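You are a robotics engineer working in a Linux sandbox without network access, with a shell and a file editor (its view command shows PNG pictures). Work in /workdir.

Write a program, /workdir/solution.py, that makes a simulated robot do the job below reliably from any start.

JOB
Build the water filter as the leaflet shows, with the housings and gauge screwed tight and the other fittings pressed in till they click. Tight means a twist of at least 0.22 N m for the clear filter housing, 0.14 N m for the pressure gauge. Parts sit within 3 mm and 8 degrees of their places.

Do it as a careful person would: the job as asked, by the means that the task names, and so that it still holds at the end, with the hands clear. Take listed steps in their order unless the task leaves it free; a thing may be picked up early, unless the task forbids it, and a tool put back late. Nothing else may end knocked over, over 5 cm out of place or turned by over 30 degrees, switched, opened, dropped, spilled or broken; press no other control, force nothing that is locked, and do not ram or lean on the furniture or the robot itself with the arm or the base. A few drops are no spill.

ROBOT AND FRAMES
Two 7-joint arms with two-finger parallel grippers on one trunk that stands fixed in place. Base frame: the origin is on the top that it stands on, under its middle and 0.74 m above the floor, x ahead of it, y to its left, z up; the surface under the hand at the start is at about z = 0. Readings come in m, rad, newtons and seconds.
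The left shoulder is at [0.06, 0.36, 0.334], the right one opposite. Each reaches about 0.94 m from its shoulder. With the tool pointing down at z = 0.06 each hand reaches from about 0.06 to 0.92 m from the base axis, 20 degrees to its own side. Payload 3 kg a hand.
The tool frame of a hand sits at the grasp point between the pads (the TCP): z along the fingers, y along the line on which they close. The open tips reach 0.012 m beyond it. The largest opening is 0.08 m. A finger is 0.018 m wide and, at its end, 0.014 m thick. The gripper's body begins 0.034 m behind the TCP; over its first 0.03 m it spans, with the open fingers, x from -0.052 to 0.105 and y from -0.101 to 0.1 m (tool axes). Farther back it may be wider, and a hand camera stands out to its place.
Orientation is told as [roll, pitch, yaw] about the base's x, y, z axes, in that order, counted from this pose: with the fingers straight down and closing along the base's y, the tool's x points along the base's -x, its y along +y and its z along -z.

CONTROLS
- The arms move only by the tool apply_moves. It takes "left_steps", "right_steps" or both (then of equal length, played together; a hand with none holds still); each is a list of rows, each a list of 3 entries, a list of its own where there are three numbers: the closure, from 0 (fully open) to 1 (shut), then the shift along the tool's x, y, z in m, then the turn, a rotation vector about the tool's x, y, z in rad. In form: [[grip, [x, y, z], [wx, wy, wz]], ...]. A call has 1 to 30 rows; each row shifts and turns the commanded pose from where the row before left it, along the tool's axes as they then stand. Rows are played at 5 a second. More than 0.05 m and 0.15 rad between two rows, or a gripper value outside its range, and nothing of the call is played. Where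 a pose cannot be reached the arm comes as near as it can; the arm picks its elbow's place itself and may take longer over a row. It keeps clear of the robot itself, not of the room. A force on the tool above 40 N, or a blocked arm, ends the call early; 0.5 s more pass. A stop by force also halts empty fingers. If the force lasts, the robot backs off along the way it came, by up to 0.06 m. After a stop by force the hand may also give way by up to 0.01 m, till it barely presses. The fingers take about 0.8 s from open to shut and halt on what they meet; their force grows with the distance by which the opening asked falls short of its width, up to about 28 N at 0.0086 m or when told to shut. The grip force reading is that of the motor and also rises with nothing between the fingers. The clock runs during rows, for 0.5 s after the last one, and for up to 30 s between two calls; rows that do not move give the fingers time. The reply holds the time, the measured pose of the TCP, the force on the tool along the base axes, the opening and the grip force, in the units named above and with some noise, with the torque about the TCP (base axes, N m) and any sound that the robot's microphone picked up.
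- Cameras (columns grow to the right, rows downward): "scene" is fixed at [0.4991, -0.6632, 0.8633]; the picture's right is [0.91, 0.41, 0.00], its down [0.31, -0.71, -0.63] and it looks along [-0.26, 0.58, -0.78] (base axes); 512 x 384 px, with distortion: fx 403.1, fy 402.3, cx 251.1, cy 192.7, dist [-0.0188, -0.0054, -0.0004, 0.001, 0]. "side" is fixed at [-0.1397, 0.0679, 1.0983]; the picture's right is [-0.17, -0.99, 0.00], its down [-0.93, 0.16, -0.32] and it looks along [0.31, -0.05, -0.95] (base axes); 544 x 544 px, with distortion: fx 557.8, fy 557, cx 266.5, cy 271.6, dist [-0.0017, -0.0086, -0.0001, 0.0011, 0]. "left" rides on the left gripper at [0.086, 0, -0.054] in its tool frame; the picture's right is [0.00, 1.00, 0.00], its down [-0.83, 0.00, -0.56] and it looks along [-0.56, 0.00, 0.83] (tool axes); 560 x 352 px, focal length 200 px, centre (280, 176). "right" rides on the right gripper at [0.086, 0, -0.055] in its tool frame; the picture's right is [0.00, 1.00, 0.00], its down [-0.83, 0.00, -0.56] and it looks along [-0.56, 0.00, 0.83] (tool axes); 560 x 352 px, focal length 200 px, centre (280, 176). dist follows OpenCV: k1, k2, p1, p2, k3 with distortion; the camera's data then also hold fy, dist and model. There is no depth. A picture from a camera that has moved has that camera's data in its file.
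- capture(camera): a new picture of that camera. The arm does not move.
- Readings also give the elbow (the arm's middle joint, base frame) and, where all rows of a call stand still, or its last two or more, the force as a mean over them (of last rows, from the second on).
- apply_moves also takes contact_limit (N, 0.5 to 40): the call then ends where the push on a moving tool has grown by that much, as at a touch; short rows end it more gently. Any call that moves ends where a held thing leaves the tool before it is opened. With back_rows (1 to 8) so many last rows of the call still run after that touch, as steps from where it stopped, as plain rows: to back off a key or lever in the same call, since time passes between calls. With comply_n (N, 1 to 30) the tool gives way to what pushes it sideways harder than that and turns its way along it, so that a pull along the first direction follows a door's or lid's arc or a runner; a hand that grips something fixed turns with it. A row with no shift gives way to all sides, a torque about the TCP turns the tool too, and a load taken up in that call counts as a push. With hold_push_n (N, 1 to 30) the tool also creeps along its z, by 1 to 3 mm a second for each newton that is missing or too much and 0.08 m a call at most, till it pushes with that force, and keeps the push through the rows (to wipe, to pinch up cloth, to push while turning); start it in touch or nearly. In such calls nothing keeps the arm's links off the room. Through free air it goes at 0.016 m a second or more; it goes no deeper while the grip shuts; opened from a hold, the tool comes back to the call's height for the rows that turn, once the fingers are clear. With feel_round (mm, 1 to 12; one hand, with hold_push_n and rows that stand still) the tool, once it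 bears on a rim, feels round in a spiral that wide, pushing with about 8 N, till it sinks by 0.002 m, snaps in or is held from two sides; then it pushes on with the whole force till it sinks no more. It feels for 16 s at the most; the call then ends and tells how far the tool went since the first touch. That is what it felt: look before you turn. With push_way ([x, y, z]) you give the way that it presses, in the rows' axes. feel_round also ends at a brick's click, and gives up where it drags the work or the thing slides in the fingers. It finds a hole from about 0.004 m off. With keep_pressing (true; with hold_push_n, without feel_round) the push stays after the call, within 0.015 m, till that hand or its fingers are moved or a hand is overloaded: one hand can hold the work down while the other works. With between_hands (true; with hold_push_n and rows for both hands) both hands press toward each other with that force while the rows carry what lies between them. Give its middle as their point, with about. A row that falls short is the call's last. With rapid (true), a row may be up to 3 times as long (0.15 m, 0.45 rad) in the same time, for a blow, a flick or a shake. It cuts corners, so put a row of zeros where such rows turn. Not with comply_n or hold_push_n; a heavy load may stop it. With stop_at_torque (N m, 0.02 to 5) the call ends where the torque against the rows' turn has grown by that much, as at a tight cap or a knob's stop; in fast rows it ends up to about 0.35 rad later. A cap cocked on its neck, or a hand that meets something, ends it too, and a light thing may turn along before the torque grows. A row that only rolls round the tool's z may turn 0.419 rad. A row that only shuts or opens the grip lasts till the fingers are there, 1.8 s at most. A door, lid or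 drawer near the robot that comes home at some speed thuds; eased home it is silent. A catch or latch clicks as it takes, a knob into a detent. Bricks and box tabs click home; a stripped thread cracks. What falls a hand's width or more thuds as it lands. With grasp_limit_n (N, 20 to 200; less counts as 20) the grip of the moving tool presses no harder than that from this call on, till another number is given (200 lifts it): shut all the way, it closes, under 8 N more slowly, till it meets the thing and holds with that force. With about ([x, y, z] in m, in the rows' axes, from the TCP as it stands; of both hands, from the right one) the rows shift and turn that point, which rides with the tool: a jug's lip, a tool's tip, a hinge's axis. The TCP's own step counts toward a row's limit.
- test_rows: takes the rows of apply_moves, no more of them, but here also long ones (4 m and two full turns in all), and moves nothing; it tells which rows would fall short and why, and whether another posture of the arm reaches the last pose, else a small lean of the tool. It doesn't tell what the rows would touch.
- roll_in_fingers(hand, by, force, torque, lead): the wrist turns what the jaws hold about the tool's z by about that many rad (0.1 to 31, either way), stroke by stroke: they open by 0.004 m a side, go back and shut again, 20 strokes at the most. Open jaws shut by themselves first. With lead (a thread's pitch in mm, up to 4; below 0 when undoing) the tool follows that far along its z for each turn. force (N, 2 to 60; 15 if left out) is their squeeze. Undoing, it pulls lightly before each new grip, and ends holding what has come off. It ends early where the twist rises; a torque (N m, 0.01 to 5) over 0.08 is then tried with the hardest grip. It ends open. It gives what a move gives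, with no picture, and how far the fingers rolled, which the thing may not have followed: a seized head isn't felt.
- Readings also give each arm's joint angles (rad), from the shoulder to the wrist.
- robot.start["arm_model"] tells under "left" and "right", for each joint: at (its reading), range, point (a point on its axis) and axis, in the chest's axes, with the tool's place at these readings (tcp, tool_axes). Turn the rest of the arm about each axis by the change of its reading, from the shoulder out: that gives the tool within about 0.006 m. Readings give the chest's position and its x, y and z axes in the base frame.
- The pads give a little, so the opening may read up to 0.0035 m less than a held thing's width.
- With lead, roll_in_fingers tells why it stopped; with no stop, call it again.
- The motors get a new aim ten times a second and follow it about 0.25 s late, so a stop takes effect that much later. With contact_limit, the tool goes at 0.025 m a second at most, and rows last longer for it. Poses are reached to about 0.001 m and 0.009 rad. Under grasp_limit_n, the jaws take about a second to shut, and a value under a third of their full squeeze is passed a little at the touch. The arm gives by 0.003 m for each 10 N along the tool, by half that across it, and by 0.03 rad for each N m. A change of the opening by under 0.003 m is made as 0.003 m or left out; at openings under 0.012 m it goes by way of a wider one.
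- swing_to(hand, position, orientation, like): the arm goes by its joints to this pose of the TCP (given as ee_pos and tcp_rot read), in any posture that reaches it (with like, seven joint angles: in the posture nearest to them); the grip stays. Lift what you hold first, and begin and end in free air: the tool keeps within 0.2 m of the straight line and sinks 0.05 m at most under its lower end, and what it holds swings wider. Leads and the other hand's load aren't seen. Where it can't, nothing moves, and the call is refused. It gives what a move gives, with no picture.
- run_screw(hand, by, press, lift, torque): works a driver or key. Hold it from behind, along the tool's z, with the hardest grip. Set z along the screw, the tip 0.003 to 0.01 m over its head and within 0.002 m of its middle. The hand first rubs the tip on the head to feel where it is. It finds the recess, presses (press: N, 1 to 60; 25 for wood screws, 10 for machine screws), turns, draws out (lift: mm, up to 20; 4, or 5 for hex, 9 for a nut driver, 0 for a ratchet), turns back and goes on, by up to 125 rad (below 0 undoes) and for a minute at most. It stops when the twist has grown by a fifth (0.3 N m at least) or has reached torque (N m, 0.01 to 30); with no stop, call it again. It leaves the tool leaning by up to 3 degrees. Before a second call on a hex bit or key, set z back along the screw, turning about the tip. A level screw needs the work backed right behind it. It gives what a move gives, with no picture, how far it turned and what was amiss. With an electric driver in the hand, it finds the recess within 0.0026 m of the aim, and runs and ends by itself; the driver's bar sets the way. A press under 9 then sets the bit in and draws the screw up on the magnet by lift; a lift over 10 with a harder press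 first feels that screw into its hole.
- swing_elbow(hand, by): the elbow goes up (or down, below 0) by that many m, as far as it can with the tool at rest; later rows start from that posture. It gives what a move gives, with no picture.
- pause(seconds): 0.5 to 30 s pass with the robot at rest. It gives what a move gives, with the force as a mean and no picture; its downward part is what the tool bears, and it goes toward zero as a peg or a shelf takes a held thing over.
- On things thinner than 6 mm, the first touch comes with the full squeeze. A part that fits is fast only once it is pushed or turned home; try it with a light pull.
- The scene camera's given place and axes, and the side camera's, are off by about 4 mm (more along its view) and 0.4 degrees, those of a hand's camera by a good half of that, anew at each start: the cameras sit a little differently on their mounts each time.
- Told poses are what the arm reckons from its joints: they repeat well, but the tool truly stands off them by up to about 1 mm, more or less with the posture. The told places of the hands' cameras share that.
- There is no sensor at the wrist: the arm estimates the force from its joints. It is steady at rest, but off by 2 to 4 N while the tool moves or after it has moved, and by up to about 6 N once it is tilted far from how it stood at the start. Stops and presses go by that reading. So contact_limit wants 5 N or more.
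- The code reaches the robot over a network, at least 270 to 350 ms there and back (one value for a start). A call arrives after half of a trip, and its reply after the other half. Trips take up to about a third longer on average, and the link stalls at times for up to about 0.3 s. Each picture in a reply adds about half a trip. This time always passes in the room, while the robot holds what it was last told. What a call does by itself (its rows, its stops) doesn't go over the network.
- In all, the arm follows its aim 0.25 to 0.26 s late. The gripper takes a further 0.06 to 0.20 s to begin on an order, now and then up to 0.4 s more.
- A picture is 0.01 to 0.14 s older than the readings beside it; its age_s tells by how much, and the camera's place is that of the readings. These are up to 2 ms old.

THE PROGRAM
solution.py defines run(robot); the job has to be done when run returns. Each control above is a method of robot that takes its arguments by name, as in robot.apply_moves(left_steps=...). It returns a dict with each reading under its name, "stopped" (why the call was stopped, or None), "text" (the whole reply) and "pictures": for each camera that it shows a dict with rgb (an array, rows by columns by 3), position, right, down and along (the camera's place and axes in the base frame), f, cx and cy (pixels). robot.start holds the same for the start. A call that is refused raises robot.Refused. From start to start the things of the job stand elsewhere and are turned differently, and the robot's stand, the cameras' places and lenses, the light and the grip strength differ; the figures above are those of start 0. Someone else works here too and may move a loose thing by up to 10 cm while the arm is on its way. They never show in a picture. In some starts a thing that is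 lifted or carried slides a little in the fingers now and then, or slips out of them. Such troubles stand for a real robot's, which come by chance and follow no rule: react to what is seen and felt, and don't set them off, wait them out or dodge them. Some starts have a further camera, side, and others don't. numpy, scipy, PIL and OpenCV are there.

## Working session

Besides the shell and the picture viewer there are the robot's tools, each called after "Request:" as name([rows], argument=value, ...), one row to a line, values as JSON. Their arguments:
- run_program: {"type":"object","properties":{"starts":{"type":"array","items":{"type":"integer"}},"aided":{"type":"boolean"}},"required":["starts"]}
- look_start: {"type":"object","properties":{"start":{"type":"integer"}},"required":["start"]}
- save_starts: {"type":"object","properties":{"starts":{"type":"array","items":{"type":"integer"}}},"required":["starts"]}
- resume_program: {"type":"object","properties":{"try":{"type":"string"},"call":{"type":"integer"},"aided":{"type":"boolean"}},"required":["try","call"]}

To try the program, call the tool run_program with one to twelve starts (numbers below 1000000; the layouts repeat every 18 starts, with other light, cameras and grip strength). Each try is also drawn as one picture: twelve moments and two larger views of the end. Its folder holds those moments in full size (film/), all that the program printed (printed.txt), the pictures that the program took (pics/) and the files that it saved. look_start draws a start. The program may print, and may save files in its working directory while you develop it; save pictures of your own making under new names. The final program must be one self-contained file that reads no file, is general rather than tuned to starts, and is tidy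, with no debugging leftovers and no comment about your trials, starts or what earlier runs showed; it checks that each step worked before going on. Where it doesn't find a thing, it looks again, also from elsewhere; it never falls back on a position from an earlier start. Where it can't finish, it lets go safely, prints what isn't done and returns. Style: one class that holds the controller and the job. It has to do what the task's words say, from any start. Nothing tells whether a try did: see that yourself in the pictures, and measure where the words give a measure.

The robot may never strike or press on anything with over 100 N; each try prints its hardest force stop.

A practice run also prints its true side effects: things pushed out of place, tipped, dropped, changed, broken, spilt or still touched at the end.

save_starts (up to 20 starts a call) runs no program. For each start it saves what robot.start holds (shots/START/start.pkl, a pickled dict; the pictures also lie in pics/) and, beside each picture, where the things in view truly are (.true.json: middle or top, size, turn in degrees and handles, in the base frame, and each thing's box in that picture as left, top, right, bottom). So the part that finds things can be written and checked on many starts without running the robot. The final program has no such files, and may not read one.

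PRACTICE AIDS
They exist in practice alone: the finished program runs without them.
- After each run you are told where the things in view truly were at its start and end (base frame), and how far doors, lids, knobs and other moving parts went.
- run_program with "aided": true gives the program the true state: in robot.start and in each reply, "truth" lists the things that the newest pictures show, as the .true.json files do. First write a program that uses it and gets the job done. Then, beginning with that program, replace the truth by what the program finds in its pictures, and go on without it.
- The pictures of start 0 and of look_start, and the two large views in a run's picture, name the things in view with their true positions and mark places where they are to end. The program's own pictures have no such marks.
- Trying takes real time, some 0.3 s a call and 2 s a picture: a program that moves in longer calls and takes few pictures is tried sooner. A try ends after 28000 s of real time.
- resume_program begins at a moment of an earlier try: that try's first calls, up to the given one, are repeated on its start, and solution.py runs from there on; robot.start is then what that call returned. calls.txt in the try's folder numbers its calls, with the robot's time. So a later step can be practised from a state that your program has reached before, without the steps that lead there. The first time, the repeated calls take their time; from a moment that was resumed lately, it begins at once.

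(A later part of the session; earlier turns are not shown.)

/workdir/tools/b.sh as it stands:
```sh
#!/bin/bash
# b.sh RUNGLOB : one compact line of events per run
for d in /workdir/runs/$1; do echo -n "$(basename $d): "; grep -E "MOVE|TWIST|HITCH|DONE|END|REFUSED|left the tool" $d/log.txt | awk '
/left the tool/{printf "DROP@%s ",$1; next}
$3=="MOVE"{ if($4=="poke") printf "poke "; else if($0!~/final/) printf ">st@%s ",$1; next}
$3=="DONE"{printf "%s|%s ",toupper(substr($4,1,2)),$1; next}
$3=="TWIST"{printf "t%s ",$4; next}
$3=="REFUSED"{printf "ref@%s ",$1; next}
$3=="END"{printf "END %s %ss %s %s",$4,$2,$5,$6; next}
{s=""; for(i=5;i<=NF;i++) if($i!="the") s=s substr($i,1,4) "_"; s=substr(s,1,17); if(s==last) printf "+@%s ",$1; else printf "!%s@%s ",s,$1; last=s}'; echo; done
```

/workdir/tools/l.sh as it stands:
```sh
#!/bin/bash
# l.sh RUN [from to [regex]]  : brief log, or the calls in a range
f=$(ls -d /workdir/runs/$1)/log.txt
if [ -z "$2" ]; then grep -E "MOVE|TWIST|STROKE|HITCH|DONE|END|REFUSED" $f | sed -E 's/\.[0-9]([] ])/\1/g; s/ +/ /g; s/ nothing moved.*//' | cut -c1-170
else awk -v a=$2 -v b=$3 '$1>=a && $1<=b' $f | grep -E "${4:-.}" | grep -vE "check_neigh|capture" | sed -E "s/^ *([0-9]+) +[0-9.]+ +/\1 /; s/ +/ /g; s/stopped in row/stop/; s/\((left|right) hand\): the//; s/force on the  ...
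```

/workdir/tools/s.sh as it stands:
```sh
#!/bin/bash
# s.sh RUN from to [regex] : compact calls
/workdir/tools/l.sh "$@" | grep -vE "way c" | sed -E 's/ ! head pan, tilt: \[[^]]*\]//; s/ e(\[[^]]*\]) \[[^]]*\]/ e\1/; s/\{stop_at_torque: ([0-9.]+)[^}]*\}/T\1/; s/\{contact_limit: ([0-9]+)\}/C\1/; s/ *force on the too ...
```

Request:
run_program(starts=[208,209,210,211,212,213,214,215,216,217], aided=true)

```text
start 208: the program ran to its end; ended at 496 s after 349 calls; force stops 1, the hardest at 40 N; side effects: none; picture: runs/029_start208/film.png
truly, at the start (base frame, m): filter base middle [0.288, -0.079, 0.029], turned -154.0 degrees; orange sealing ring middle [0.218, 0.297, 0.017], turned -89.0 degrees; cream sediment filter middle [0.266, -0.439, 0.054], turned 90.0 degrees; orange sealing ring middle [0.219, 0.213, 0.017], turned -89.0 degrees; black carbon filter middle [0.406, -0.382, 0.054], turned -18.0 degrees; orange sealing ring middle [0.22, 0.129, 0.017], turned -89.0 degrees; green mineral filter middle [0.364, -0.286, 0.054], turned -31.0 degrees; clear filter housing middle [0.305, 0.415, 0.028], turned -175.0 degrees; clear filter housing middle [0.414, 0.241, 0.064], turned -177.0 degrees; clear filter housing middle [0.326, 0.098, 0.064], turned -1.0 degrees; white inlet elbow middle [0.395, 0.154, 0.016], turned 159.0 degrees; pressure gauge middle [0.238, -0.346, 0.025], turned 79.0 degrees; red flush stopper middle [0.305, 0.209, 0.021], turned 147.0 degrees; blue flow knob middle [0.188, -0.299, 0.015], turned -79.0 degrees; steel filter spout middle [0.381, -0.481, 0.089], turned -102.0 degrees; water filter leaflet middle [0.578, 0.017, 0.133], turned -94.0 degrees
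truly, at the end (base frame, m): filter base middle [0.288, -0.079, 0.029], turned -154.0 degrees; orange sealing ring middle [0.218, 0.297, 0.017], turned -89.0 degrees; cream sediment filter middle [0.266, -0.439, 0.054], turned 90.0 degrees; orange sealing ring middle [0.379, -0.068, 0.048], turned -29.0 degrees; black carbon filter middle [0.406, -0.382, 0.054], turned -18.0 degrees; orange sealing ring middle [0.22, 0.129, 0.017], turned -89.0 degrees; green mineral filter middle [0.364, -0.286, 0.054], turned -31.0 degrees; clear filter housing middle [0.305, 0.415, 0.028], turned -175.0 degrees; clear filter housing middle [0.414, 0.241, 0.064], turned -177.0 degrees; clear filter housing middle [0.326, 0.098, 0.064], turned -1.0 degrees; white inlet elbow middle [0.395, 0.154, 0.016], turned 159.0 degrees; pressure gauge middle [0.238, -0.346, 0.025], turned 79.0 degrees; red flush stopper middle [0.305, 0.21, 0.021], turned 147.0 degrees; blue flow knob middle [0.188, -0.299, 0.015], turned -79.0 degrees; steel filter spout middle [0.381, -0.481, 0.089], turned -102.0 degrees
Not done: ring, ring, ring, cream, black, green, housing, housing, housing, elbow, gauge, stopper, knob, spout (the ring is not where it was).

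start 209: the program ran to its end; ended at 1110 s after 508 calls; force stops 0; side effects: none; picture: runs/029_start209/film.png
truly, at the start (base frame, m): filter base middle [0.343, -0.057, 0.029], turned 159.0 degrees; orange sealing ring middle [0.277, 0.364, 0.017], turned -94.0 degrees; cream sediment filter middle [0.299, -0.441, 0.054], turned 161.0 degrees; orange sealing ring middle [0.271, 0.28, 0.017], turned -94.0 degrees; black carbon filter middle [0.345, -0.275, 0.054], turned 5.0 degrees; orange sealing ring middle [0.265, 0.196, 0.017], turned -94.0 degrees; green mineral filter middle [0.44, -0.238, 0.054], turned -177.0 degrees; clear filter housing middle [0.428, 0.379, 0.064], turned -118.0 degrees; clear filter housing middle [0.469, 0.271, 0.064], turned 42.0 degrees; clear filter housing middle [0.442, 0.148, 0.064], turned -141.0 degrees; white inlet elbow middle [0.353, 0.171, 0.016], turned 128.0 degrees; pressure gauge middle [0.247, -0.329, 0.027], turned -96.0 degrees; red flush stopper middle [0.333, 0.234, 0.021], turned 31.0 degrees; blue flow knob middle [0.255, -0.252, 0.019], turned -96.0 degrees; steel filter spout middle [0.411, -0.423, 0.089], turned -96.0 degrees; water filter leaflet middle [0.629, -0.033, 0.133], turned -88.0 degrees
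truly, at the end (base frame, m): filter base middle [0.342, -0.057, 0.029], turned 159.0 degrees; orange sealing ring middle [0.253, -0.05, 0.036], turned 54.0 degrees; cream sediment filter middle [0.415, -0.11, 0.083], turned -150.0 degrees; orange sealing ring middle [0.334, -0.08, 0.036], turned 42.0 degrees; black carbon filter middle [0.334, -0.081, 0.083], turned -70.0 degrees; orange sealing ring middle [0.414, -0.109, 0.036], turned -65.0 degrees; green mineral filter middle [0.253, -0.05, 0.083], turned -131.0 degrees; clear filter housing middle [0.253, -0.05, 0.094], turned -157.0 degrees; clear filter housing middle [0.334, -0.08, 0.094], turned -12.0 degrees; clear filter housing middle [0.414, -0.11, 0.094], turned -178.0 degrees; white inlet elbow middle [0.479, -0.062, 0.055], turned 159.0 degrees; pressure gauge middle [0.414, -0.037, 0.053], turned -34.0 degrees; red flush stopper middle [0.358, -0.016, 0.048], turned 136.0 degrees; blue flow knob middle [0.301, 0.005, 0.051], turned -35.0 degrees; steel filter spout middle [0.22, 0.035, 0.115], turned 161.0 degrees

start 210: the program ran to its end; ended at 1018 s after 454 calls; force stops 2, the hardest at 40 N; side effects: none; picture: runs/029_start210/film.png
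truly, at the start (base frame, m): filter base middle [0.322, -0.004, 0.029], turned -176.0 degrees; orange sealing ring middle [0.279, 0.356, 0.017], turned -94.0 degrees; cream sediment filter middle [0.445, -0.236, 0.054], turned 78.0 degrees; orange sealing ring middle [0.273, 0.272, 0.017], turned -94.0 degrees; black carbon filter middle [0.38, -0.446, 0.054], turned 27.0 degrees; orange sealing ring middle [0.267, 0.189, 0.017], turned -94.0 degrees; green mineral filter middle [0.299, -0.528, 0.02], turned 177.0 degrees; clear filter housing middle [0.542, 0.419, 0.028], turned 130.0 degrees; clear filter housing middle [0.471, 0.273, 0.064], turned -88.0 degrees; clear filter housing middle [0.459, 0.151, 0.064], turned 38.0 degrees; white inlet elbow middle [0.379, 0.343, 0.016], turned -118.0 degrees; pressure gauge middle [0.25, -0.335, 0.025], turned 33.0 degrees; red flush stopper middle [0.345, 0.179, 0.016], turned 176.0 degrees; blue flow knob middle [0.238, -0.229, 0.019], turned -53.0 degrees; steel filter spout middle [0.443, -0.427, 0.089], turned -93.0 degrees; water filter leaflet middle [0.619, -0.055, 0.133], turned -89.0 degrees
truly, at the end (base frame, m): filter base middle [0.321, -0.003, 0.029], turned -176.0 degrees; orange sealing ring middle [0.236, -0.033, 0.036], turned 150.0 degrees; cream sediment filter middle [0.408, -0.021, 0.083], turned 108.0 degrees; orange sealing ring middle [0.322, -0.026, 0.036], turned -127.0 degrees; black carbon filter middle [0.323, -0.027, 0.083], turned -93.0 degrees; orange sealing ring middle [0.408, -0.02, 0.036], turned -48.0 degrees; green mineral filter middle [0.237, -0.034, 0.083], turned 165.0 degrees; clear filter housing middle [0.237, -0.034, 0.094], turned 49.0 degrees; clear filter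 housing middle [0.323, -0.027, 0.094], turned -154.0 degrees; clear filter housing middle [0.408, -0.02, 0.094], turned 14.0 degrees; white inlet elbow middle [0.447, 0.051, 0.055], turned -174.0 degrees; pressure gauge middle [0.377, 0.045, 0.053], turned 108.0 degrees; red flush stopper middle [0.318, 0.041, 0.048], turned -101.0 degrees; blue flow knob middle [0.258, 0.036, 0.051], turned 36.0 degrees; steel filter spout middle [0.171, 0.029, 0.115], turned -174.0 degrees

start 211: the program ran to its end; ended at 1083 s after 493 calls; force stops 0; side effects: none; picture: runs/029_start211/film.png
truly, at the start (base frame, m): filter base middle [0.32, 0.118, 0.029], turned 160.0 degrees; orange sealing ring middle [0.28, 0.509, 0.017], turned -90.0 degrees; cream sediment filter middle [0.391, -0.261, 0.054], turned 9.0 degrees; orange sealing ring middle [0.28, 0.425, 0.017], turned -90.0 degrees; black carbon filter middle [0.415, -0.163, 0.054], turned -31.0 degrees; orange sealing ring middle [0.28, 0.341, 0.017], turned -90.0 degrees; green mineral filter middle [0.485, -0.182, 0.054], turned -68.0 degrees; clear filter housing middle [0.445, 0.511, 0.064], turned -90.0 degrees; clear filter housing middle [0.407, 0.433, 0.064], turned 114.0 degrees; clear filter housing middle [0.36, 0.319, 0.064], turned 171.0 degrees; white inlet elbow middle [0.391, 0.527, 0.016], turned -84.0 degrees; pressure gauge middle [0.273, -0.178, 0.025], turned -173.0 degrees; red flush stopper middle [0.36, 0.373, 0.024], turned -90.0 degrees; blue flow knob middle [0.253, -0.112, 0.017], turned 102.0 degrees; steel filter spout middle [0.483, -0.274, 0.089], turned -88.0 degrees; water filter leaflet middle [0.619, 0.156, 0.133], turned -88.0 degrees
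truly, at the end (base frame, m): filter base middle [0.32, 0.118, 0.029], turned 160.0 degrees; orange sealing ring middle [0.393, 0.066, 0.036], turned -123.0 degrees; cream sediment filter middle [0.393, 0.066, 0.083], turned -114.0 degrees; orange sealing ring middle [0.312, 0.096, 0.036], turned 124.0 degrees; black carbon filter middle [0.312, 0.096, 0.083], turned 74.0 degrees; orange sealing ring middle [0.231, 0.125, 0.036], turned 26.0 degrees; green mineral filter middle [0.231, 0.125, 0.083], turned -7.0 degrees; clear filter housing middle [0.393, 0.066, 0.094], turned -173.0 degrees; clear filter housing middle [0.312, 0.096, 0.094], turned 47.0 degrees; clear filter housing middle [0.231, 0.125, 0.094], turned 117.0 degrees; white inlet elbow middle [0.457, 0.116, 0.055], turned 164.0 degrees; pressure gauge middle [0.391, 0.139, 0.053], turned -158.0 degrees; red flush stopper middle [0.335, 0.16, 0.048], turned -30.0 degrees; blue flow knob middle [0.278, 0.18, 0.051], turned 101.0 degrees; steel filter spout middle [0.196, 0.209, 0.115], turned 162.0 degrees

start 212: the program ran to its end; ended at 1208 s after 542 calls; force stops 0; side effects: none; picture: runs/029_start212/film.png
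truly, at the start (base frame, m): filter base middle [0.324, -0.014, 0.029], turned -159.0 degrees; orange sealing ring middle [0.28, 0.359, 0.017], turned -90.0 degrees; cream sediment filter middle [0.263, -0.447, 0.054], turned 52.0 degrees; orange sealing ring middle [0.28, 0.275, 0.017], turned -90.0 degrees; black carbon filter middle [0.48, -0.317, 0.054], turned 149.0 degrees; orange sealing ring middle [0.28, 0.191, 0.017], turned -90.0 degrees; green mineral filter middle [0.396, -0.315, 0.054], turned 4.0 degrees; clear filter housing middle [0.45, 0.469, 0.028], turned -177.0 degrees; clear filter housing middle [0.37, 0.156, 0.064], turned 6.0 degrees; clear filter housing middle [0.472, 0.182, 0.064], turned -38.0 degrees; white inlet elbow middle [0.496, 0.289, 0.012], turned 54.0 degrees; pressure gauge middle [0.248, -0.309, 0.025], turned -67.0 degrees; red flush stopper middle [0.4, 0.293, 0.021], turned -93.0 degrees; blue flow knob middle [0.227, -0.215, 0.015], turned -152.0 degrees; steel filter spout middle [0.453, -0.407, 0.089], turned -90.0 degrees; water filter leaflet middle [0.638, -0.036, 0.133], turned -89.0 degrees
truly, at the end (base frame, m): filter base middle [0.323, -0.014, 0.029], turned -159.0 degrees; orange sealing ring middle [0.332, -0.036, 0.036], turned -89.0 degrees; cream sediment filter middle [0.412, -0.006, 0.083], turned 130.0 degrees; orange sealing ring middle [0.411, -0.005, 0.036], turned -48.0 degrees; black carbon filter middle [0.332, -0.036, 0.083], turned 179.0 degrees; orange sealing ring middle [0.251, -0.066, 0.036], turned 143.0 degrees; green mineral filter middle [0.251, -0.067, 0.083], turned -27.0 degrees; clear filter housing middle [0.251, -0.067, 0.094], turned 22.0 degrees; clear filter housing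 middle [0.332, -0.036, 0.094], turned -18.0 degrees; clear filter housing middle [0.412, -0.006, 0.094], turned -61.0 degrees; white inlet elbow middle [0.429, 0.073, 0.055], turned -159.0 degrees; pressure gauge middle [0.364, 0.048, 0.053], turned 38.0 degrees; red flush stopper middle [0.308, 0.027, 0.048], turned 57.0 degrees; blue flow knob middle [0.252, 0.006, 0.051], turned -18.0 degrees; steel filter spout middle [0.17, -0.025, 0.115], turned -159.0 degrees

start 213: the program ran to its end; ended at 1080 s after 475 calls; force stops 0; side effects: none; picture: runs/029_start213/film.png
truly, at the start (base frame, m): filter base middle [0.306, -0.054, 0.029], turned 9.0 degrees; orange sealing ring middle [0.23, 0.359, 0.017], turned -90.0 degrees; cream sediment filter middle [0.341, -0.397, 0.054], turned 90.0 degrees; orange sealing ring middle [0.23, 0.275, 0.017], turned -90.0 degrees; black carbon filter middle [0.394, -0.25, 0.054], turned 26.0 degrees; orange sealing ring middle [0.23, 0.191, 0.017], turned -90.0 degrees; green mineral filter middle [0.434, -0.323, 0.054], turned -136.0 degrees; clear filter housing middle [0.476, 0.446, 0.028], turned 138.0 degrees; clear filter housing middle [0.508, 0.31, 0.028], turned 90.0 degrees; clear filter housing middle [0.422, 0.185, 0.064], turned -20.0 degrees; white inlet elbow middle [0.379, 0.33, 0.016], turned 45.0 degrees; pressure gauge middle [0.217, -0.313, 0.025], turned -60.0 degrees; red flush stopper middle [0.319, 0.188, 0.021], turned 120.0 degrees; blue flow knob middle [0.227, -0.191, 0.011], turned -122.0 degrees; steel filter spout middle [0.403, -0.425, 0.089], turned -92.0 degrees; water filter leaflet middle [0.59, -0.069, 0.133], turned -89.0 degrees
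truly, at the end (base frame, m): filter base middle [0.306, -0.053, 0.029], turned 9.0 degrees; orange sealing ring middle [0.387, -0.016, 0.036], turned -65.0 degrees; cream sediment filter middle [0.217, -0.044, 0.083], turned -90.0 degrees; orange sealing ring middle [0.302, -0.03, 0.036], turned -45.0 degrees; black carbon filter middle [0.302, -0.03, 0.083], turned -3.0 degrees; orange sealing ring middle [0.217, -0.043, 0.036], turned -167.0 degrees; green mineral filter middle [0.386, -0.015, 0.083], turned -120.0 degrees; clear filter housing middle [0.302, -0.029, 0.094], turned 172.0 degrees; clear filter housing middle [0.387, -0.015, 0.094], turned -21.0 degrees; clear filter housing middle [0.217, -0.043, 0.094], turned -70.0 degrees; white inlet elbow middle [0.185, -0.118, 0.055], turned 11.0 degrees; pressure gauge middle [0.254, -0.106, 0.053], turned -136.0 degrees; red flush stopper middle [0.313, -0.097, 0.048], turned 89.0 degrees; blue flow knob middle [0.372, -0.087, 0.051], turned -138.0 degrees; steel filter spout middle [0.458, -0.073, 0.115], turned 10.0 degrees

start 214: the program ran to its end; ended at 916 s after 418 calls; force stops 0; side effects: none; picture: runs/029_start214/film.png
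truly, at the start (base frame, m): filter base middle [0.382, 0.109, 0.029], turned 93.0 degrees; orange sealing ring middle [0.277, 0.499, 0.017], turned -89.0 degrees; cream sediment filter middle [0.321, -0.251, 0.054], turned 132.0 degrees; orange sealing ring middle [0.279, 0.415, 0.017], turned -89.0 degrees; black carbon filter middle [0.429, -0.165, 0.054], turned -118.0 degrees; orange sealing ring middle [0.281, 0.331, 0.017], turned -89.0 degrees; green mineral filter middle [0.402, -0.247, 0.054], turned 56.0 degrees; clear filter housing middle [0.467, 0.503, 0.064], turned 79.0 degrees; clear filter housing middle [0.444, 0.418, 0.064], turned -89.0 degrees; clear filter housing middle [0.446, 0.332, 0.064], turned -89.0 degrees; white inlet elbow middle [0.356, 0.519, 0.016], turned 125.0 degrees; pressure gauge middle [0.259, -0.116, 0.017], turned -8.0 degrees; red flush stopper middle [0.394, 0.343, 0.021], turned -145.0 degrees; blue flow knob middle [0.271, -0.186, 0.019], turned -127.0 degrees; steel filter spout middle [0.481, -0.289, 0.089], turned -90.0 degrees; water filter leaflet middle [0.635, 0.072, 0.133], turned -92.0 degrees
truly, at the end (base frame, m): filter base middle [0.382, 0.109, 0.029], turned 93.0 degrees; orange sealing ring middle [0.363, 0.023, 0.036], turned 120.0 degrees; cream sediment filter middle [0.362, 0.022, 0.083], turned -47.0 degrees; orange sealing ring middle [0.353, 0.194, 0.036], turned -90.0 degrees; black carbon filter middle [0.357, 0.108, 0.083], turned -87.0 degrees; orange sealing ring middle [0.358, 0.108, 0.036], turned -23.0 degrees; green mineral filter middle [0.353, 0.194, 0.083], turned 146.0 degrees; clear filter housing middle [0.363, 0.022, 0.094], turned 11.0 degrees; clear filter housing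 middle [0.358, 0.108, 0.094], turned -142.0 degrees; clear filter housing middle [0.352, 0.194, 0.094], turned -128.0 degrees; white inlet elbow middle [0.433, -0.017, 0.055], turned 93.0 degrees; pressure gauge middle [0.429, 0.052, 0.053], turned 7.0 degrees; red flush stopper middle [0.426, 0.112, 0.048], turned -145.0 degrees; blue flow knob middle [0.422, 0.172, 0.051], turned -97.0 degrees; steel filter spout middle [0.417, 0.259, 0.115], turned 94.0 degrees

start 215: the program ran to its end; ended at 1190 s after 566 calls; force stops 0; side effects: none; picture: runs/029_start215/film.png
truly, at the start (base frame, m): filter base middle [0.328, 0.042, 0.029], turned -28.0 degrees; orange sealing ring middle [0.262, 0.463, 0.017], turned -86.0 degrees; cream sediment filter middle [0.444, -0.201, 0.054], turned 109.0 degrees; orange sealing ring middle [0.268, 0.379, 0.017], turned -86.0 degrees; black carbon filter middle [0.361, -0.247, 0.054], turned 25.0 degrees; orange sealing ring middle [0.273, 0.295, 0.017], turned -86.0 degrees; green mineral filter middle [0.274, -0.323, 0.054], turned -108.0 degrees; clear filter housing middle [0.428, 0.495, 0.064], turned -70.0 degrees; clear filter housing middle [0.544, 0.409, 0.028], turned -85.0 degrees; clear filter housing middle [0.403, 0.181, 0.028], turned 176.0 degrees; white inlet elbow middle [0.346, 0.517, 0.013], turned -81.0 degrees; pressure gauge middle [0.27, -0.197, 0.025], turned 91.0 degrees; red flush stopper middle [0.349, 0.392, 0.021], turned -72.0 degrees; blue flow knob middle [0.273, -0.129, 0.019], turned -35.0 degrees; steel filter spout middle [0.46, -0.315, 0.089], turned -91.0 degrees; water filter leaflet middle [0.617, 0.132, 0.133], turned -90.0 degrees
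truly, at the end (base frame, m): filter base middle [0.328, 0.041, 0.029], turned -28.0 degrees; orange sealing ring middle [0.34, 0.063, 0.036], turned -117.0 degrees; cream sediment filter middle [0.263, 0.103, 0.083], turned 154.0 degrees; orange sealing ring middle [0.415, 0.022, 0.036], turned -23.0 degrees; black carbon filter middle [0.34, 0.062, 0.083], turned 10.0 degrees; orange sealing ring middle [0.263, 0.102, 0.036], turned -59.0 degrees; green mineral filter middle [0.416, 0.022, 0.083], turned -164.0 degrees; clear filter housing middle [0.263, 0.102, 0.094], turned -136.0 degrees; clear filter housing middle [0.415, 0.022, 0.094], turned 60.0 degrees; clear filter housing middle [0.339, 0.062, 0.094], turned -165.0 degrees; white inlet elbow middle [0.193, 0.062, 0.055], turned -26.0 degrees; pressure gauge middle [0.255, 0.03, 0.053], turned -23.0 degrees; red flush stopper middle [0.308, 0.002, 0.048], turned 153.0 degrees; blue flow knob middle [0.361, -0.026, 0.051], turned -96.0 degrees; steel filter spout middle [0.438, -0.066, 0.115], turned -27.0 degrees

start 216: the program ran to its end; ended at 1274 s after 596 calls; force stops 1, the hardest at 40 N; side effects: none; picture: runs/029_start216/film.png
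truly, at the start (base frame, m): filter base middle [0.212, -0.034, 0.029], turned -5.0 degrees; orange sealing ring middle [0.178, 0.362, 0.017], turned -87.0 degrees; cream sediment filter middle [0.305, -0.43, 0.054], turned 100.0 degrees; orange sealing ring middle [0.183, 0.278, 0.017], turned -87.0 degrees; black carbon filter middle [0.385, -0.33, 0.054], turned -176.0 degrees; orange sealing ring middle [0.188, 0.194, 0.017], turned -87.0 degrees; green mineral filter middle [0.257, -0.27, 0.054], turned 101.0 degrees; clear filter housing middle [0.342, 0.373, 0.064], turned -87.0 degrees; clear filter housing middle [0.347, 0.287, 0.064], turned -87.0 degrees; clear filter housing middle [0.322, 0.189, 0.064], turned -165.0 degrees; white inlet elbow middle [0.284, 0.368, 0.016], turned 63.0 degrees; pressure gauge middle [0.214, -0.356, 0.022], turned -127.0 degrees; red flush stopper middle [0.233, 0.298, 0.021], turned 48.0 degrees; blue flow knob middle [0.204, -0.183, 0.015], turned 157.0 degrees; steel filter spout middle [0.368, -0.409, 0.089], turned -90.0 degrees; water filter leaflet middle [0.522, -0.063, 0.133], turned -90.0 degrees
truly, at the end (base frame, m): filter base middle [0.211, -0.031, 0.029], turned -7.0 degrees; orange sealing ring middle [0.299, -0.017, 0.036], turned 176.0 degrees; cream sediment filter middle [0.129, 0.004, 0.083], turned -112.0 degrees; orange sealing ring middle [0.214, -0.007, 0.036], turned -31.0 degrees; black carbon filter middle [0.214, -0.007, 0.083], turned -148.0 degrees; orange sealing ring middle [0.129, 0.004, 0.036], turned -1.0 degrees; green mineral filter middle [0.299, -0.018, 0.083], turned 54.0 degrees; clear filter housing middle [0.128, 0.004, 0.095], turned -102.0 degrees; clear filter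 housing middle [0.299, -0.018, 0.094], turned -142.0 degrees; clear filter housing middle [0.214, -0.007, 0.094], turned 154.0 degrees; white inlet elbow middle [0.076, -0.058, 0.055], turned -7.0 degrees; pressure gauge middle [0.145, -0.067, 0.053], turned 30.0 degrees; red flush stopper middle [0.205, -0.074, 0.048], turned -14.0 degrees; blue flow knob middle [0.264, -0.082, 0.051], turned -149.0 degrees; steel filter spout middle [0.351, -0.092, 0.115], turned -5.0 degrees

start 217: the program ran to its end; ended at 1304 s after 586 calls; force stops 0; side effects: none; picture: runs/029_start217/film.png
truly, at the start (base frame, m): filter base middle [0.325, 0.104, 0.029], turned -4.0 degrees; orange sealing ring middle [0.275, 0.515, 0.017], turned -94.0 degrees; cream sediment filter middle [0.483, -0.013, 0.02], turned -11.0 degrees; orange sealing ring middle [0.269, 0.431, 0.017], turned -94.0 degrees; black carbon filter middle [0.396, -0.26, 0.054], turned 72.0 degrees; orange sealing ring middle [0.263, 0.347, 0.017], turned -94.0 degrees; green mineral filter middle [0.253, -0.287, 0.054], turned -46.0 degrees; clear filter housing middle [0.44, 0.505, 0.064], turned -94.0 degrees; clear filter housing middle [0.353, 0.226, 0.039], turned 151.0 degrees; clear filter housing middle [0.443, 0.297, 0.064], turned -121.0 degrees; white inlet elbow middle [0.383, 0.534, 0.016], turned 30.0 degrees; pressure gauge middle [0.263, -0.181, 0.025], turned -85.0 degrees; red flush stopper middle [0.367, 0.411, 0.021], turned -142.0 degrees; blue flow knob middle [0.278, -0.064, 0.019], turned 44.0 degrees; steel filter spout middle [0.456, -0.276, 0.089], turned -96.0 degrees; water filter leaflet middle [0.614, 0.182, 0.133], turned -93.0 degrees
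truly, at the end (base frame, m): filter base middle [0.324, 0.104, 0.029], turned -4.0 degrees; orange sealing ring middle [0.24, 0.135, 0.036], turned 41.0 degrees; cream sediment filter middle [0.241, 0.134, 0.083], turned -105.0 degrees; orange sealing ring middle [0.325, 0.128, 0.036], turned 75.0 degrees; black carbon filter middle [0.327, 0.128, 0.083], turned -107.0 degrees; orange sealing ring middle [0.412, 0.122, 0.036], turned -75.0 degrees; green mineral filter middle [0.412, 0.122, 0.083], turned -60.0 degrees; clear filter housing middle [0.24, 0.134, 0.094], turned -162.0 degrees; clear filter housing middle [0.412, 0.123, 0.094], turned -60.0 degrees; clear filter housing middle [0.326, 0.128, 0.094], turned -158.0 degrees; white inlet elbow middle [0.192, 0.069, 0.055], turned -4.0 degrees; pressure gauge middle [0.262, 0.064, 0.053], turned -175.0 degrees; red flush stopper middle [0.322, 0.061, 0.048], turned 129.0 degrees; blue flow knob middle [0.381, 0.057, 0.051], turned 44.0 degrees; steel filter spout middle [0.468, 0.052, 0.115], turned -2.0 degrees
```

```bash
cd /workdir; cp tools/solution_027.txt solution.py; tools/b.sh "029*" | cut -c1-600; tools/s.sh 029_start208 28 125 | cut -c1-200
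```

```text
029_start208: !ring_is_not_wher_@47 poke poke poke poke poke poke poke poke poke poke poke poke poke poke poke poke poke poke poke poke poke poke poke poke poke poke poke poke poke END 0 496.3s cpu39 real762
029_start209: DROP@38 !ring_slip_out_of_@38 RI|67 RI|96 RI|116 CR|135 BL|152 GR|168 !hous_is_not_wher_@172 t0.55 HO|225 +@229 t0.63 HO|301 +@305 t0.52 HO|357 >st@357 EL|390 t0.47 GA|454 ST|471 KN|488 SP|506 END 14 1109.9s cpu75 real2310
029_start210: RI|46 poke RI|75 poke RI|104 CR|124 BL|140 GR|156 t0.65 HO|198 t0.44 HO|239 !hous_is_not_wher_@243 t0.57 HO|296 >st@296 EL|332 t0.52 GA|399 ST|417 KN|435 SP|452 END 14 1017.5s cpu59 real2262
029_start211: poke RI|56 RI|81 RI|105 CR|124 BL|142 GR|158 t0.47 HO|203 t0.41 HO|244 t0.36 t-0.06 t0.37 !hous_does_not_get@289 t0.69 HO|319 >st@319 ref@331 !elbo_need_anot_st@334 >st@334 EL|357 t1.02 GA|421 ST|440 !knob_is_not_wher_@446 KN|473 SP|491 END 14 1083.0s cpu62 real2259
029_start212: RI|51 RI|73 poke RI|101 CR|119 BL|135 GR|152 t0.45 HO|192 t0.64 HO|233 !hous_is_not_wher_@238 +@267 >st@280 !hous_need_anot_st@294 >st@294 !fing_did_not_get_@310 t0.41 HO|360 !elbo_is_not_wher_@360 >st@380 EL|417 t0.48 GA|484 ST|501 !arm_did_not_get_t@513 KN|522 SP|540 END 14 1208.1s cpu79 real2474
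029_start213: RI|51 RI|69 poke RI|98 ref@113 CR|122 BL|138 DROP@150 !gree_slip_out_of_@150 GR|175 t0.39 HO|215 t0.23 t0.75 HO|260 t0.49 HO|302 >st@302 !elbo_need_anot_st@314 >st@314 EL|338 t0.60 GA|415 ST|434 KN|454 SP|473 END 14 1079.4s cpu67 real2385
029_start214: RI|46 RI|67 RI|89 CR|107 BL|126 GR|142 t0.35 t0.45 HO|188 t0.43 HO|224 t0.33 t0.66 HO|262 >st@262 !elbo_need_anot_st@274 >st@274 EL|297 t0.93 GA|361 ST|379 KN|397 SP|416 END 14 915.7s cpu57 real2025
029_start215: poke poke RI|66 !ring_need_anot_st@79 >st@79 !fing_did_not_get_@96 !ring_need_anot_st@115 +@117 >st@117 !fing_did_not_get_@134 RI|159 poke RI|190 CR|208 BL|227 GR|243 t0.63 HO|284 >st@284 t0.67 HO|343 >st@343 t0.51 HO|408 >st@408 !elbo_need_anot_st@420 >st@420 EL|443 t0.23 t0.52 GA|510 ST|528 KN|545 SP|564 END 14 1190.0s cpu84 real2463
029_start216: poke RI|57 !ring_need_anot_st@70 +@72 +@76 +@79 poke RI|97 !ring_is_not_wher_@97 >st@107 DROP@133 !ring_slip_out_of_@133 !arm_did_not_get_t@152 !ring_need_anot_st@163 +@165 RI|178 CR|196 BL|212 GR|231 t0.43 HO|265 t0.62 HO|306 t0.47 HO|347 >st@347 ref@358 >st@365 ref@392 EL|399 >st@399 t0.35 GA|516 ST|537 >st@537 KN|576 SP|594 END 14 1273.8s cpu89 real2766
029_start217: poke RI|56 RI|75 RI|101 CR|117 BL|133 ref@138 GR|153 t0.48 HO|190 !hous_is_not_wher_@196 t0.66 HO|236 >st@236 +@257 +@360 t0.43 HO|414 >st@414 !elbo_is_not_wher_@418 >st@426 ref@436 !elbo_need_anot_st@439 >st@439 EL|464 t0.33 GA|529 ST|546 KN|563 !spou_has_move_a_l@568 SP|584 END 14 1304.1s cpu125 real2531
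28 search base s0.79 f0.47 [285.6 -77.8 28.0] err[-2.4 1.2 -1.0] tilt 0.0/0 yaw -154.1/-154.0
28 search blue board s1.18 f0.65 [307.0 -387.0 14.5] err[0.0 0.0 -0.5] tilt 0.0/0 yaw -101.6/-102.0
28 search grey board s1.07 f0.58 [303.3 214.9 11.0] tilt0.0
28 search leaflet s1.19 f0.92 [577.1 17.7 131.1] tilt0.0
28 search housing s1.04 f0.65 [304.2 414.8 28.4] err[-0.8 -0.2 0.4] tilt 91.0/90
28 search housing s1.10 f0.69 [413.8 242.0 62.8] err[-0.2 1.0 -1.2] tilt 0.2/0
28 search housing s0.98 f0.63 [325.6 97.6 63.0] err[-0.4 -0.4 -1.0] tilt 0.8/0
28 search ring s1.26 f0.86 [216.9 297.4 18.9] err[-1.1 0.4 1.9] tilt 0.4/0
28 search ring s1.30 f0.89 [218.1 213.6 18.8] err[-0.9 0.6 1.8] tilt 2.6/0
28 search ring s1.31 f0.91 [219.8 129.4 19.3] err[-0.2 0.4 2.3] tilt 2.0/0
28 search green s1.23 f0.79 [363.7 -285.1 54.4] err[-0.3 0.9 0.4] tilt 0.3/0
28 search black s1.21 f0.79 [405.7 -382.2 53.9] err[-0.3 -0.2 -0.1] tilt 0.1/0
28 search cream s1.30 f0.84 [265.9 -438.3 54.4] err[-0.1 0.7 0.4] tilt 0.3/0
28 search stopper s1.26 f0.73 [304.0 210.1 20.5] err[-1.0 1.1 -0.5] tilt 1.0/0
28 search knob s1.04 f0.70 [188.0 -298.1 15.2] err[0.0 0.9 0.2] tilt 28.2/23
28 search gauge s1.10 f0.66 [238.1 -345.0 25.0] err[0.1 1.0 0.0] tilt 3.3/0
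28 search elbow s0.97 f0.53 [394.2 154.1 15.9] err[-0.8 0.1 -0.1] tilt 88.1/90 yaw -21.7/159.0
28 search spout s1.16 f0.64 [381.1 -479.6 87.4] err[0.1 1.4 -1.6] tilt 4.1/4 yaw -101.9/-102.0
28 MOVE ring right [191.9 218.1 26.4] tilt15 op14 c1.7 -> right [364.5 -86.4 66.4] tilt15 op10 c2.8 final w4 z11 gc0.0 cpu19 real78
29 . l swing [445.6 458.7 462.6] op 80.1 dq0.02
30 . r 1 [411.3 -456.6 251.1] op 13.5 
31 . r swing [192.0 218.3 146.4] op 13.5 dq0.10
33 . r 3 [191.1 218.9 44.8] op 13.5 
35 . r 8 C8 [191.5 218.9 26.5] op 13.5 
36 . r 1 [191.3 218.9 26.7] op 3.6 
37 . r 3 [190.8 218.9 50.5] op 3.6 
38 . r 2 [191.8 218.2 140.0] op 3.6 
39 . r swing [364.4 -86.3 216.2] op 1.8 dq0.01
40 prior ring [375.5 -62.1 206.5] err[-7.5 3.9 4.5] tilt 0.2/13
40 held ring s0.78 f0.54 [377.1 -63.1 206.5] err[-5.9 2.9 4.5] tilt 0.1/13
41 . r 4 [362.2 -85.7 80.6] op 1.8 
42 prior ring [373.5 -61.6 70.9] err[-6.5 4.4 3.9] tilt 0.2/13
42 held ring s0.83 f0.56 [374.7 -62.5 70.9] err[-5.3 3.5 3.9] tilt 0.4/13
43 . r 5 C8 [363.0 -86.5 68.8] e[0.2 -0.8 2.1] F [0.2, -0.4, 7.7] op 2.1 
44 . r 1 [363.2 -85.2 69.4] op 2.1 
45 . r 5 [362.5 -85.5 108.3] op 9.9 
46 . r 1 [362.7 -85.4 108.2] op 0.0 
47 ringfit down 0.65 hung 0.95 m0.44 [375.2 -62.9 35.8] err[-6.8 2.1 -12.2] tilt 0.0/22
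47 HITCH ring is not where it was 
48 . r 1 [362.7 -85.4 108.2] op 12.0 
49 . r 2 [362.6 -85.5 169.1] op 12.0 
50 . r 1 [362.7 -85.4 168.7] op 0.0 
51 . r swing [445.9 -458.7 461.8] op 0.0 dq0.02
52 . l swing [427.3 48.7 208.1] op 80.1 dq0.03
54 . l swing [263.3 -114.2 208.5] op 80.1 dq0.02
56 . l swing [463.4 -111.5 221.0] op 80.1 dq0.01
57 search ring s1.01 f0.71 [381.1 -64.9 47.6] err[-0.9 0.1 -0.4] tilt 22.7/22
57 MOVE poke left [352.2 -52.9 70.8] tilt0 op0 c0.1
58 . l 1 [463.1 -111.7 221.1] op 0.0 
59 . l swing [351.5 -53.0 160.6] op 0.0 dq0.00
60 . l 2 [352.7 -53.3 100.9] op 0.0 
61 track base s0.88 f0.77 d[-0.4 0.4 -0.1] [287.9 -79.0 27.9] err[-0.1 -0.0 -1.1] tilt 0.0/0 yaw -154.3/-154.0
62 . l 1 [353.3 -54.0 74.7] op 0.0 
63 . l 11 C24 [352.7 -53.4 66.8] e[-0.0 0.2 8.9] op 0.0 ! stop 11
64 . l 3 [352.4 -53.0 120.8] op 0.0 
65 ringfit down 0.63 hung 0.95 m0.46 [376.1 -63.2 36.0] err[-4.9 0.8 -13.0] tilt 0.0/21
65 MOVE poke left [388.9 -84.8 71.0] tilt0 op0 c0.1
66 . l 1 [352.6 -53.0 120.4] op 12.0 
67 . l 1 [352.5 -53.0 150.7] op 12.0 
68 . l 1 [352.6 -53.1 150.4] op 0.0 
69 . l swing [389.0 -84.3 160.8] op 0.0 dq0.04
70 . l 2 [389.0 -85.0 101.4] op 0.0 
72 . l 1 [389.4 -85.0 73.1] op 0.0 
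73 . l 11 C24 [389.4 -85.0 62.9] e[0.4 0.1 5.1] F [-1.8, 4.7, 12.6] op 0.0 
74 . l 4 [388.4 -85.5 121.1] op 0.0 
75 ringfit down 0.69 hung 1.10 m0.57 [376.2 -63.4 35.9] err[-3.8 0.6 -12.1] tilt 0.0/22
75 MOVE poke left [388.9 -84.8 70.9] tilt0 op0 c0.1
76 . l 1 [388.5 -85.1 120.6] op 12.0 
77 . l 1 [388.4 -84.9 150.6] op 12.0 
78 . l 1 [388.4 -85.0 151.1] op 0.0 
79 . l 2 [389.5 -85.0 161.1] op 0.0 
80 . l 2 [389.8 -85.4 101.7] op 0.0 
82 . l 1 [388.8 -84.8 74.4] op 0.0 
83 . l 11 C24 [388.7 -84.9 63.1] e[-0.5 -0.0 5.1] F [-2.6, 4.6, 12.8] op 0.0 
84 . l 4 [388.6 -84.4 121.0] op 0.0 
85 ringfit down 0.66 hung 1.09 m0.54 [376.1 -63.4 35.9] err[-3.9 0.6 -12.1] tilt 0.0/24
85 MOVE poke left [363.9 -85.1 70.9] tilt0 op0 c0.1
86 . l 1 [388.7 -84.6 120.8] op 12.0 
87 . l 1 [388.3 -84.3 150.3] op 12.0 
88 . l 1 [388.5 -84.5 150.2] op 0.0 
89 . l 2 [364.1 -84.7 161.0] op 0.0 
90 . l 2 [364.3 -85.0 100.7] op 0.0 
92 . l 1 [363.2 -84.9 74.1] op 0.0 
93 . l 11 C24 [362.1 -89.3 64.0] e[-1.5 -4.2 6.1] F [-5.6, -4.6, 10.5] op 0.0 
94 . l 4 [363.2 -85.8 120.8] op 0.0 
95 ringfit down 0.55 hung 1.02 m0.49 [375.7 -63.4 35.9] err[-4.3 3.6 -12.1] tilt 0.0/25
95 MOVE poke left [388.2 -85.1 70.9] tilt0 op0 c0.1
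96 . l 1 [363.3 -85.8 120.6] op 12.0 
97 . l 1 [363.6 -85.7 150.7] op 12.0 
98 . l 1 [363.9 -85.5 150.8] op 0.0 
99 . l 2 [388.1 -85.0 161.0] op 0.0 
100 . l 2 [388.8 -84.9 100.4] op 0.0 
102 . l 1 [388.6 -85.2 73.4] op 0.0 
103 . l 11 C24 [388.8 -85.4 62.8] e[0.2 -0.2 4.8] F [-2.2, 3.9, 9.6] op 0.0 
104 . l 4 [388.3 -84.6 121.0] op 0.0 
105 ringfit down 0.59 hung 1.00 m0.51 [376.3 -63.6 35.9] err[-3.7 3.4 -12.1] tilt 0.0/25
105 MOVE poke left [388.7 -84.9 70.9] tilt0 op0 c0.1
106 . l 1 [388.5 -85.0 121.3] op 12.0 
107 . l 1 [388.0 -85.0 151.3] op 12.0 
108 . l 1 [388.2 -85.1 151.2] op 0.0 
109 . l 2 [388.5 -85.0 161.3] op 0.0 
110 . l 2 [389.1 -85.5 101.4] op 0.0 
112 . l 1 [389.0 -84.8 74.3] op 0.0 
113 . l 11 C24 [389.3 -85.0 63.1] e[0.3 0.0 5.3] F [-3.8, 3.8, 12.5] op 0.0 
114 . l 4 [389.3 -85.3 120.5] op 0.0 
115 ringfit down 0.54 hung 1.02 m0.51 [376.3 -63.5 35.9] err[-3.7 3.5 -12.1] tilt 0.0/25
115 MOVE poke left [388.8 -84.9 70.9] tilt0 op0 c0.1
116 . l 1 [389.0 -85.3 120.6] op 12.0 
117 . l 1 [389.3 -85.3 151.1] op 12.0 
118 . l 1 [389.4 -85.3 150.8] op 0.0 
119 . l 2 [389.1 -84.5 160.8] op 0.0 
120 . l 2 [389.1 -85.0 100.8] op 0.0 
122 . l 1 [388.9 -84.9 74.1] op 0.0 
123 . l 11 C24 [388.6 -84.4 63.1] e[-0.3 0.5 5.2] F [-2.5, 4.5, 11.8] op 0.0 
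124 . l 4 [388.3 -84.2 120.0] op 0.0 
125 ringfit down 0.59 hung 1.00 m0.49 [376.3 -63.4 35.9] err[-3.7 3.6 -12.1] tilt 0.0/25
125 MOVE poke left [388.6 -85.2 70.9] tilt0 op0 c0.1
```

```bash
cd /workdir; ls; wc -l src/*; cat tools/build.sh; ls runs | tail -30
```

```text
__pycache__
pics
runs
shots
solution.py
src
start0
tools
view
   268 src/10_geometry.py
   103 src/20_models.py
    93 src/30_vision.py
    83 src/32_colour.py
   430 src/34_search.py
   104 src/36_track.py
   115 src/40_arm.py
   435 src/42_plan.py
   159 src/44_ways.py
   723 src/60_builder.py
    74 src/90_dev.py
  2587 total
#!/bin/bash
# build.sh [final]
cd /workdir
if [ "$1" = final ]; then cat src/[1-6]*.py > solution.py; else cat src/[1-9]*.py > solution.py; fi
python -m py_compile solution.py && wc -l solution.py
026_start189
027_start190
027_start191
027_start192
027_start193
027_start194
027_start195
027_start196
027_start197
027_start198
027_start199
028_start197
028_start200
028_start201
028_start202
028_start203
028_start204
028_start205
028_start206
028_start207
029_start208
029_start209
029_start210
029_start211
029_start212
029_start213
029_start214
029_start215
029_start216
029_start217
```

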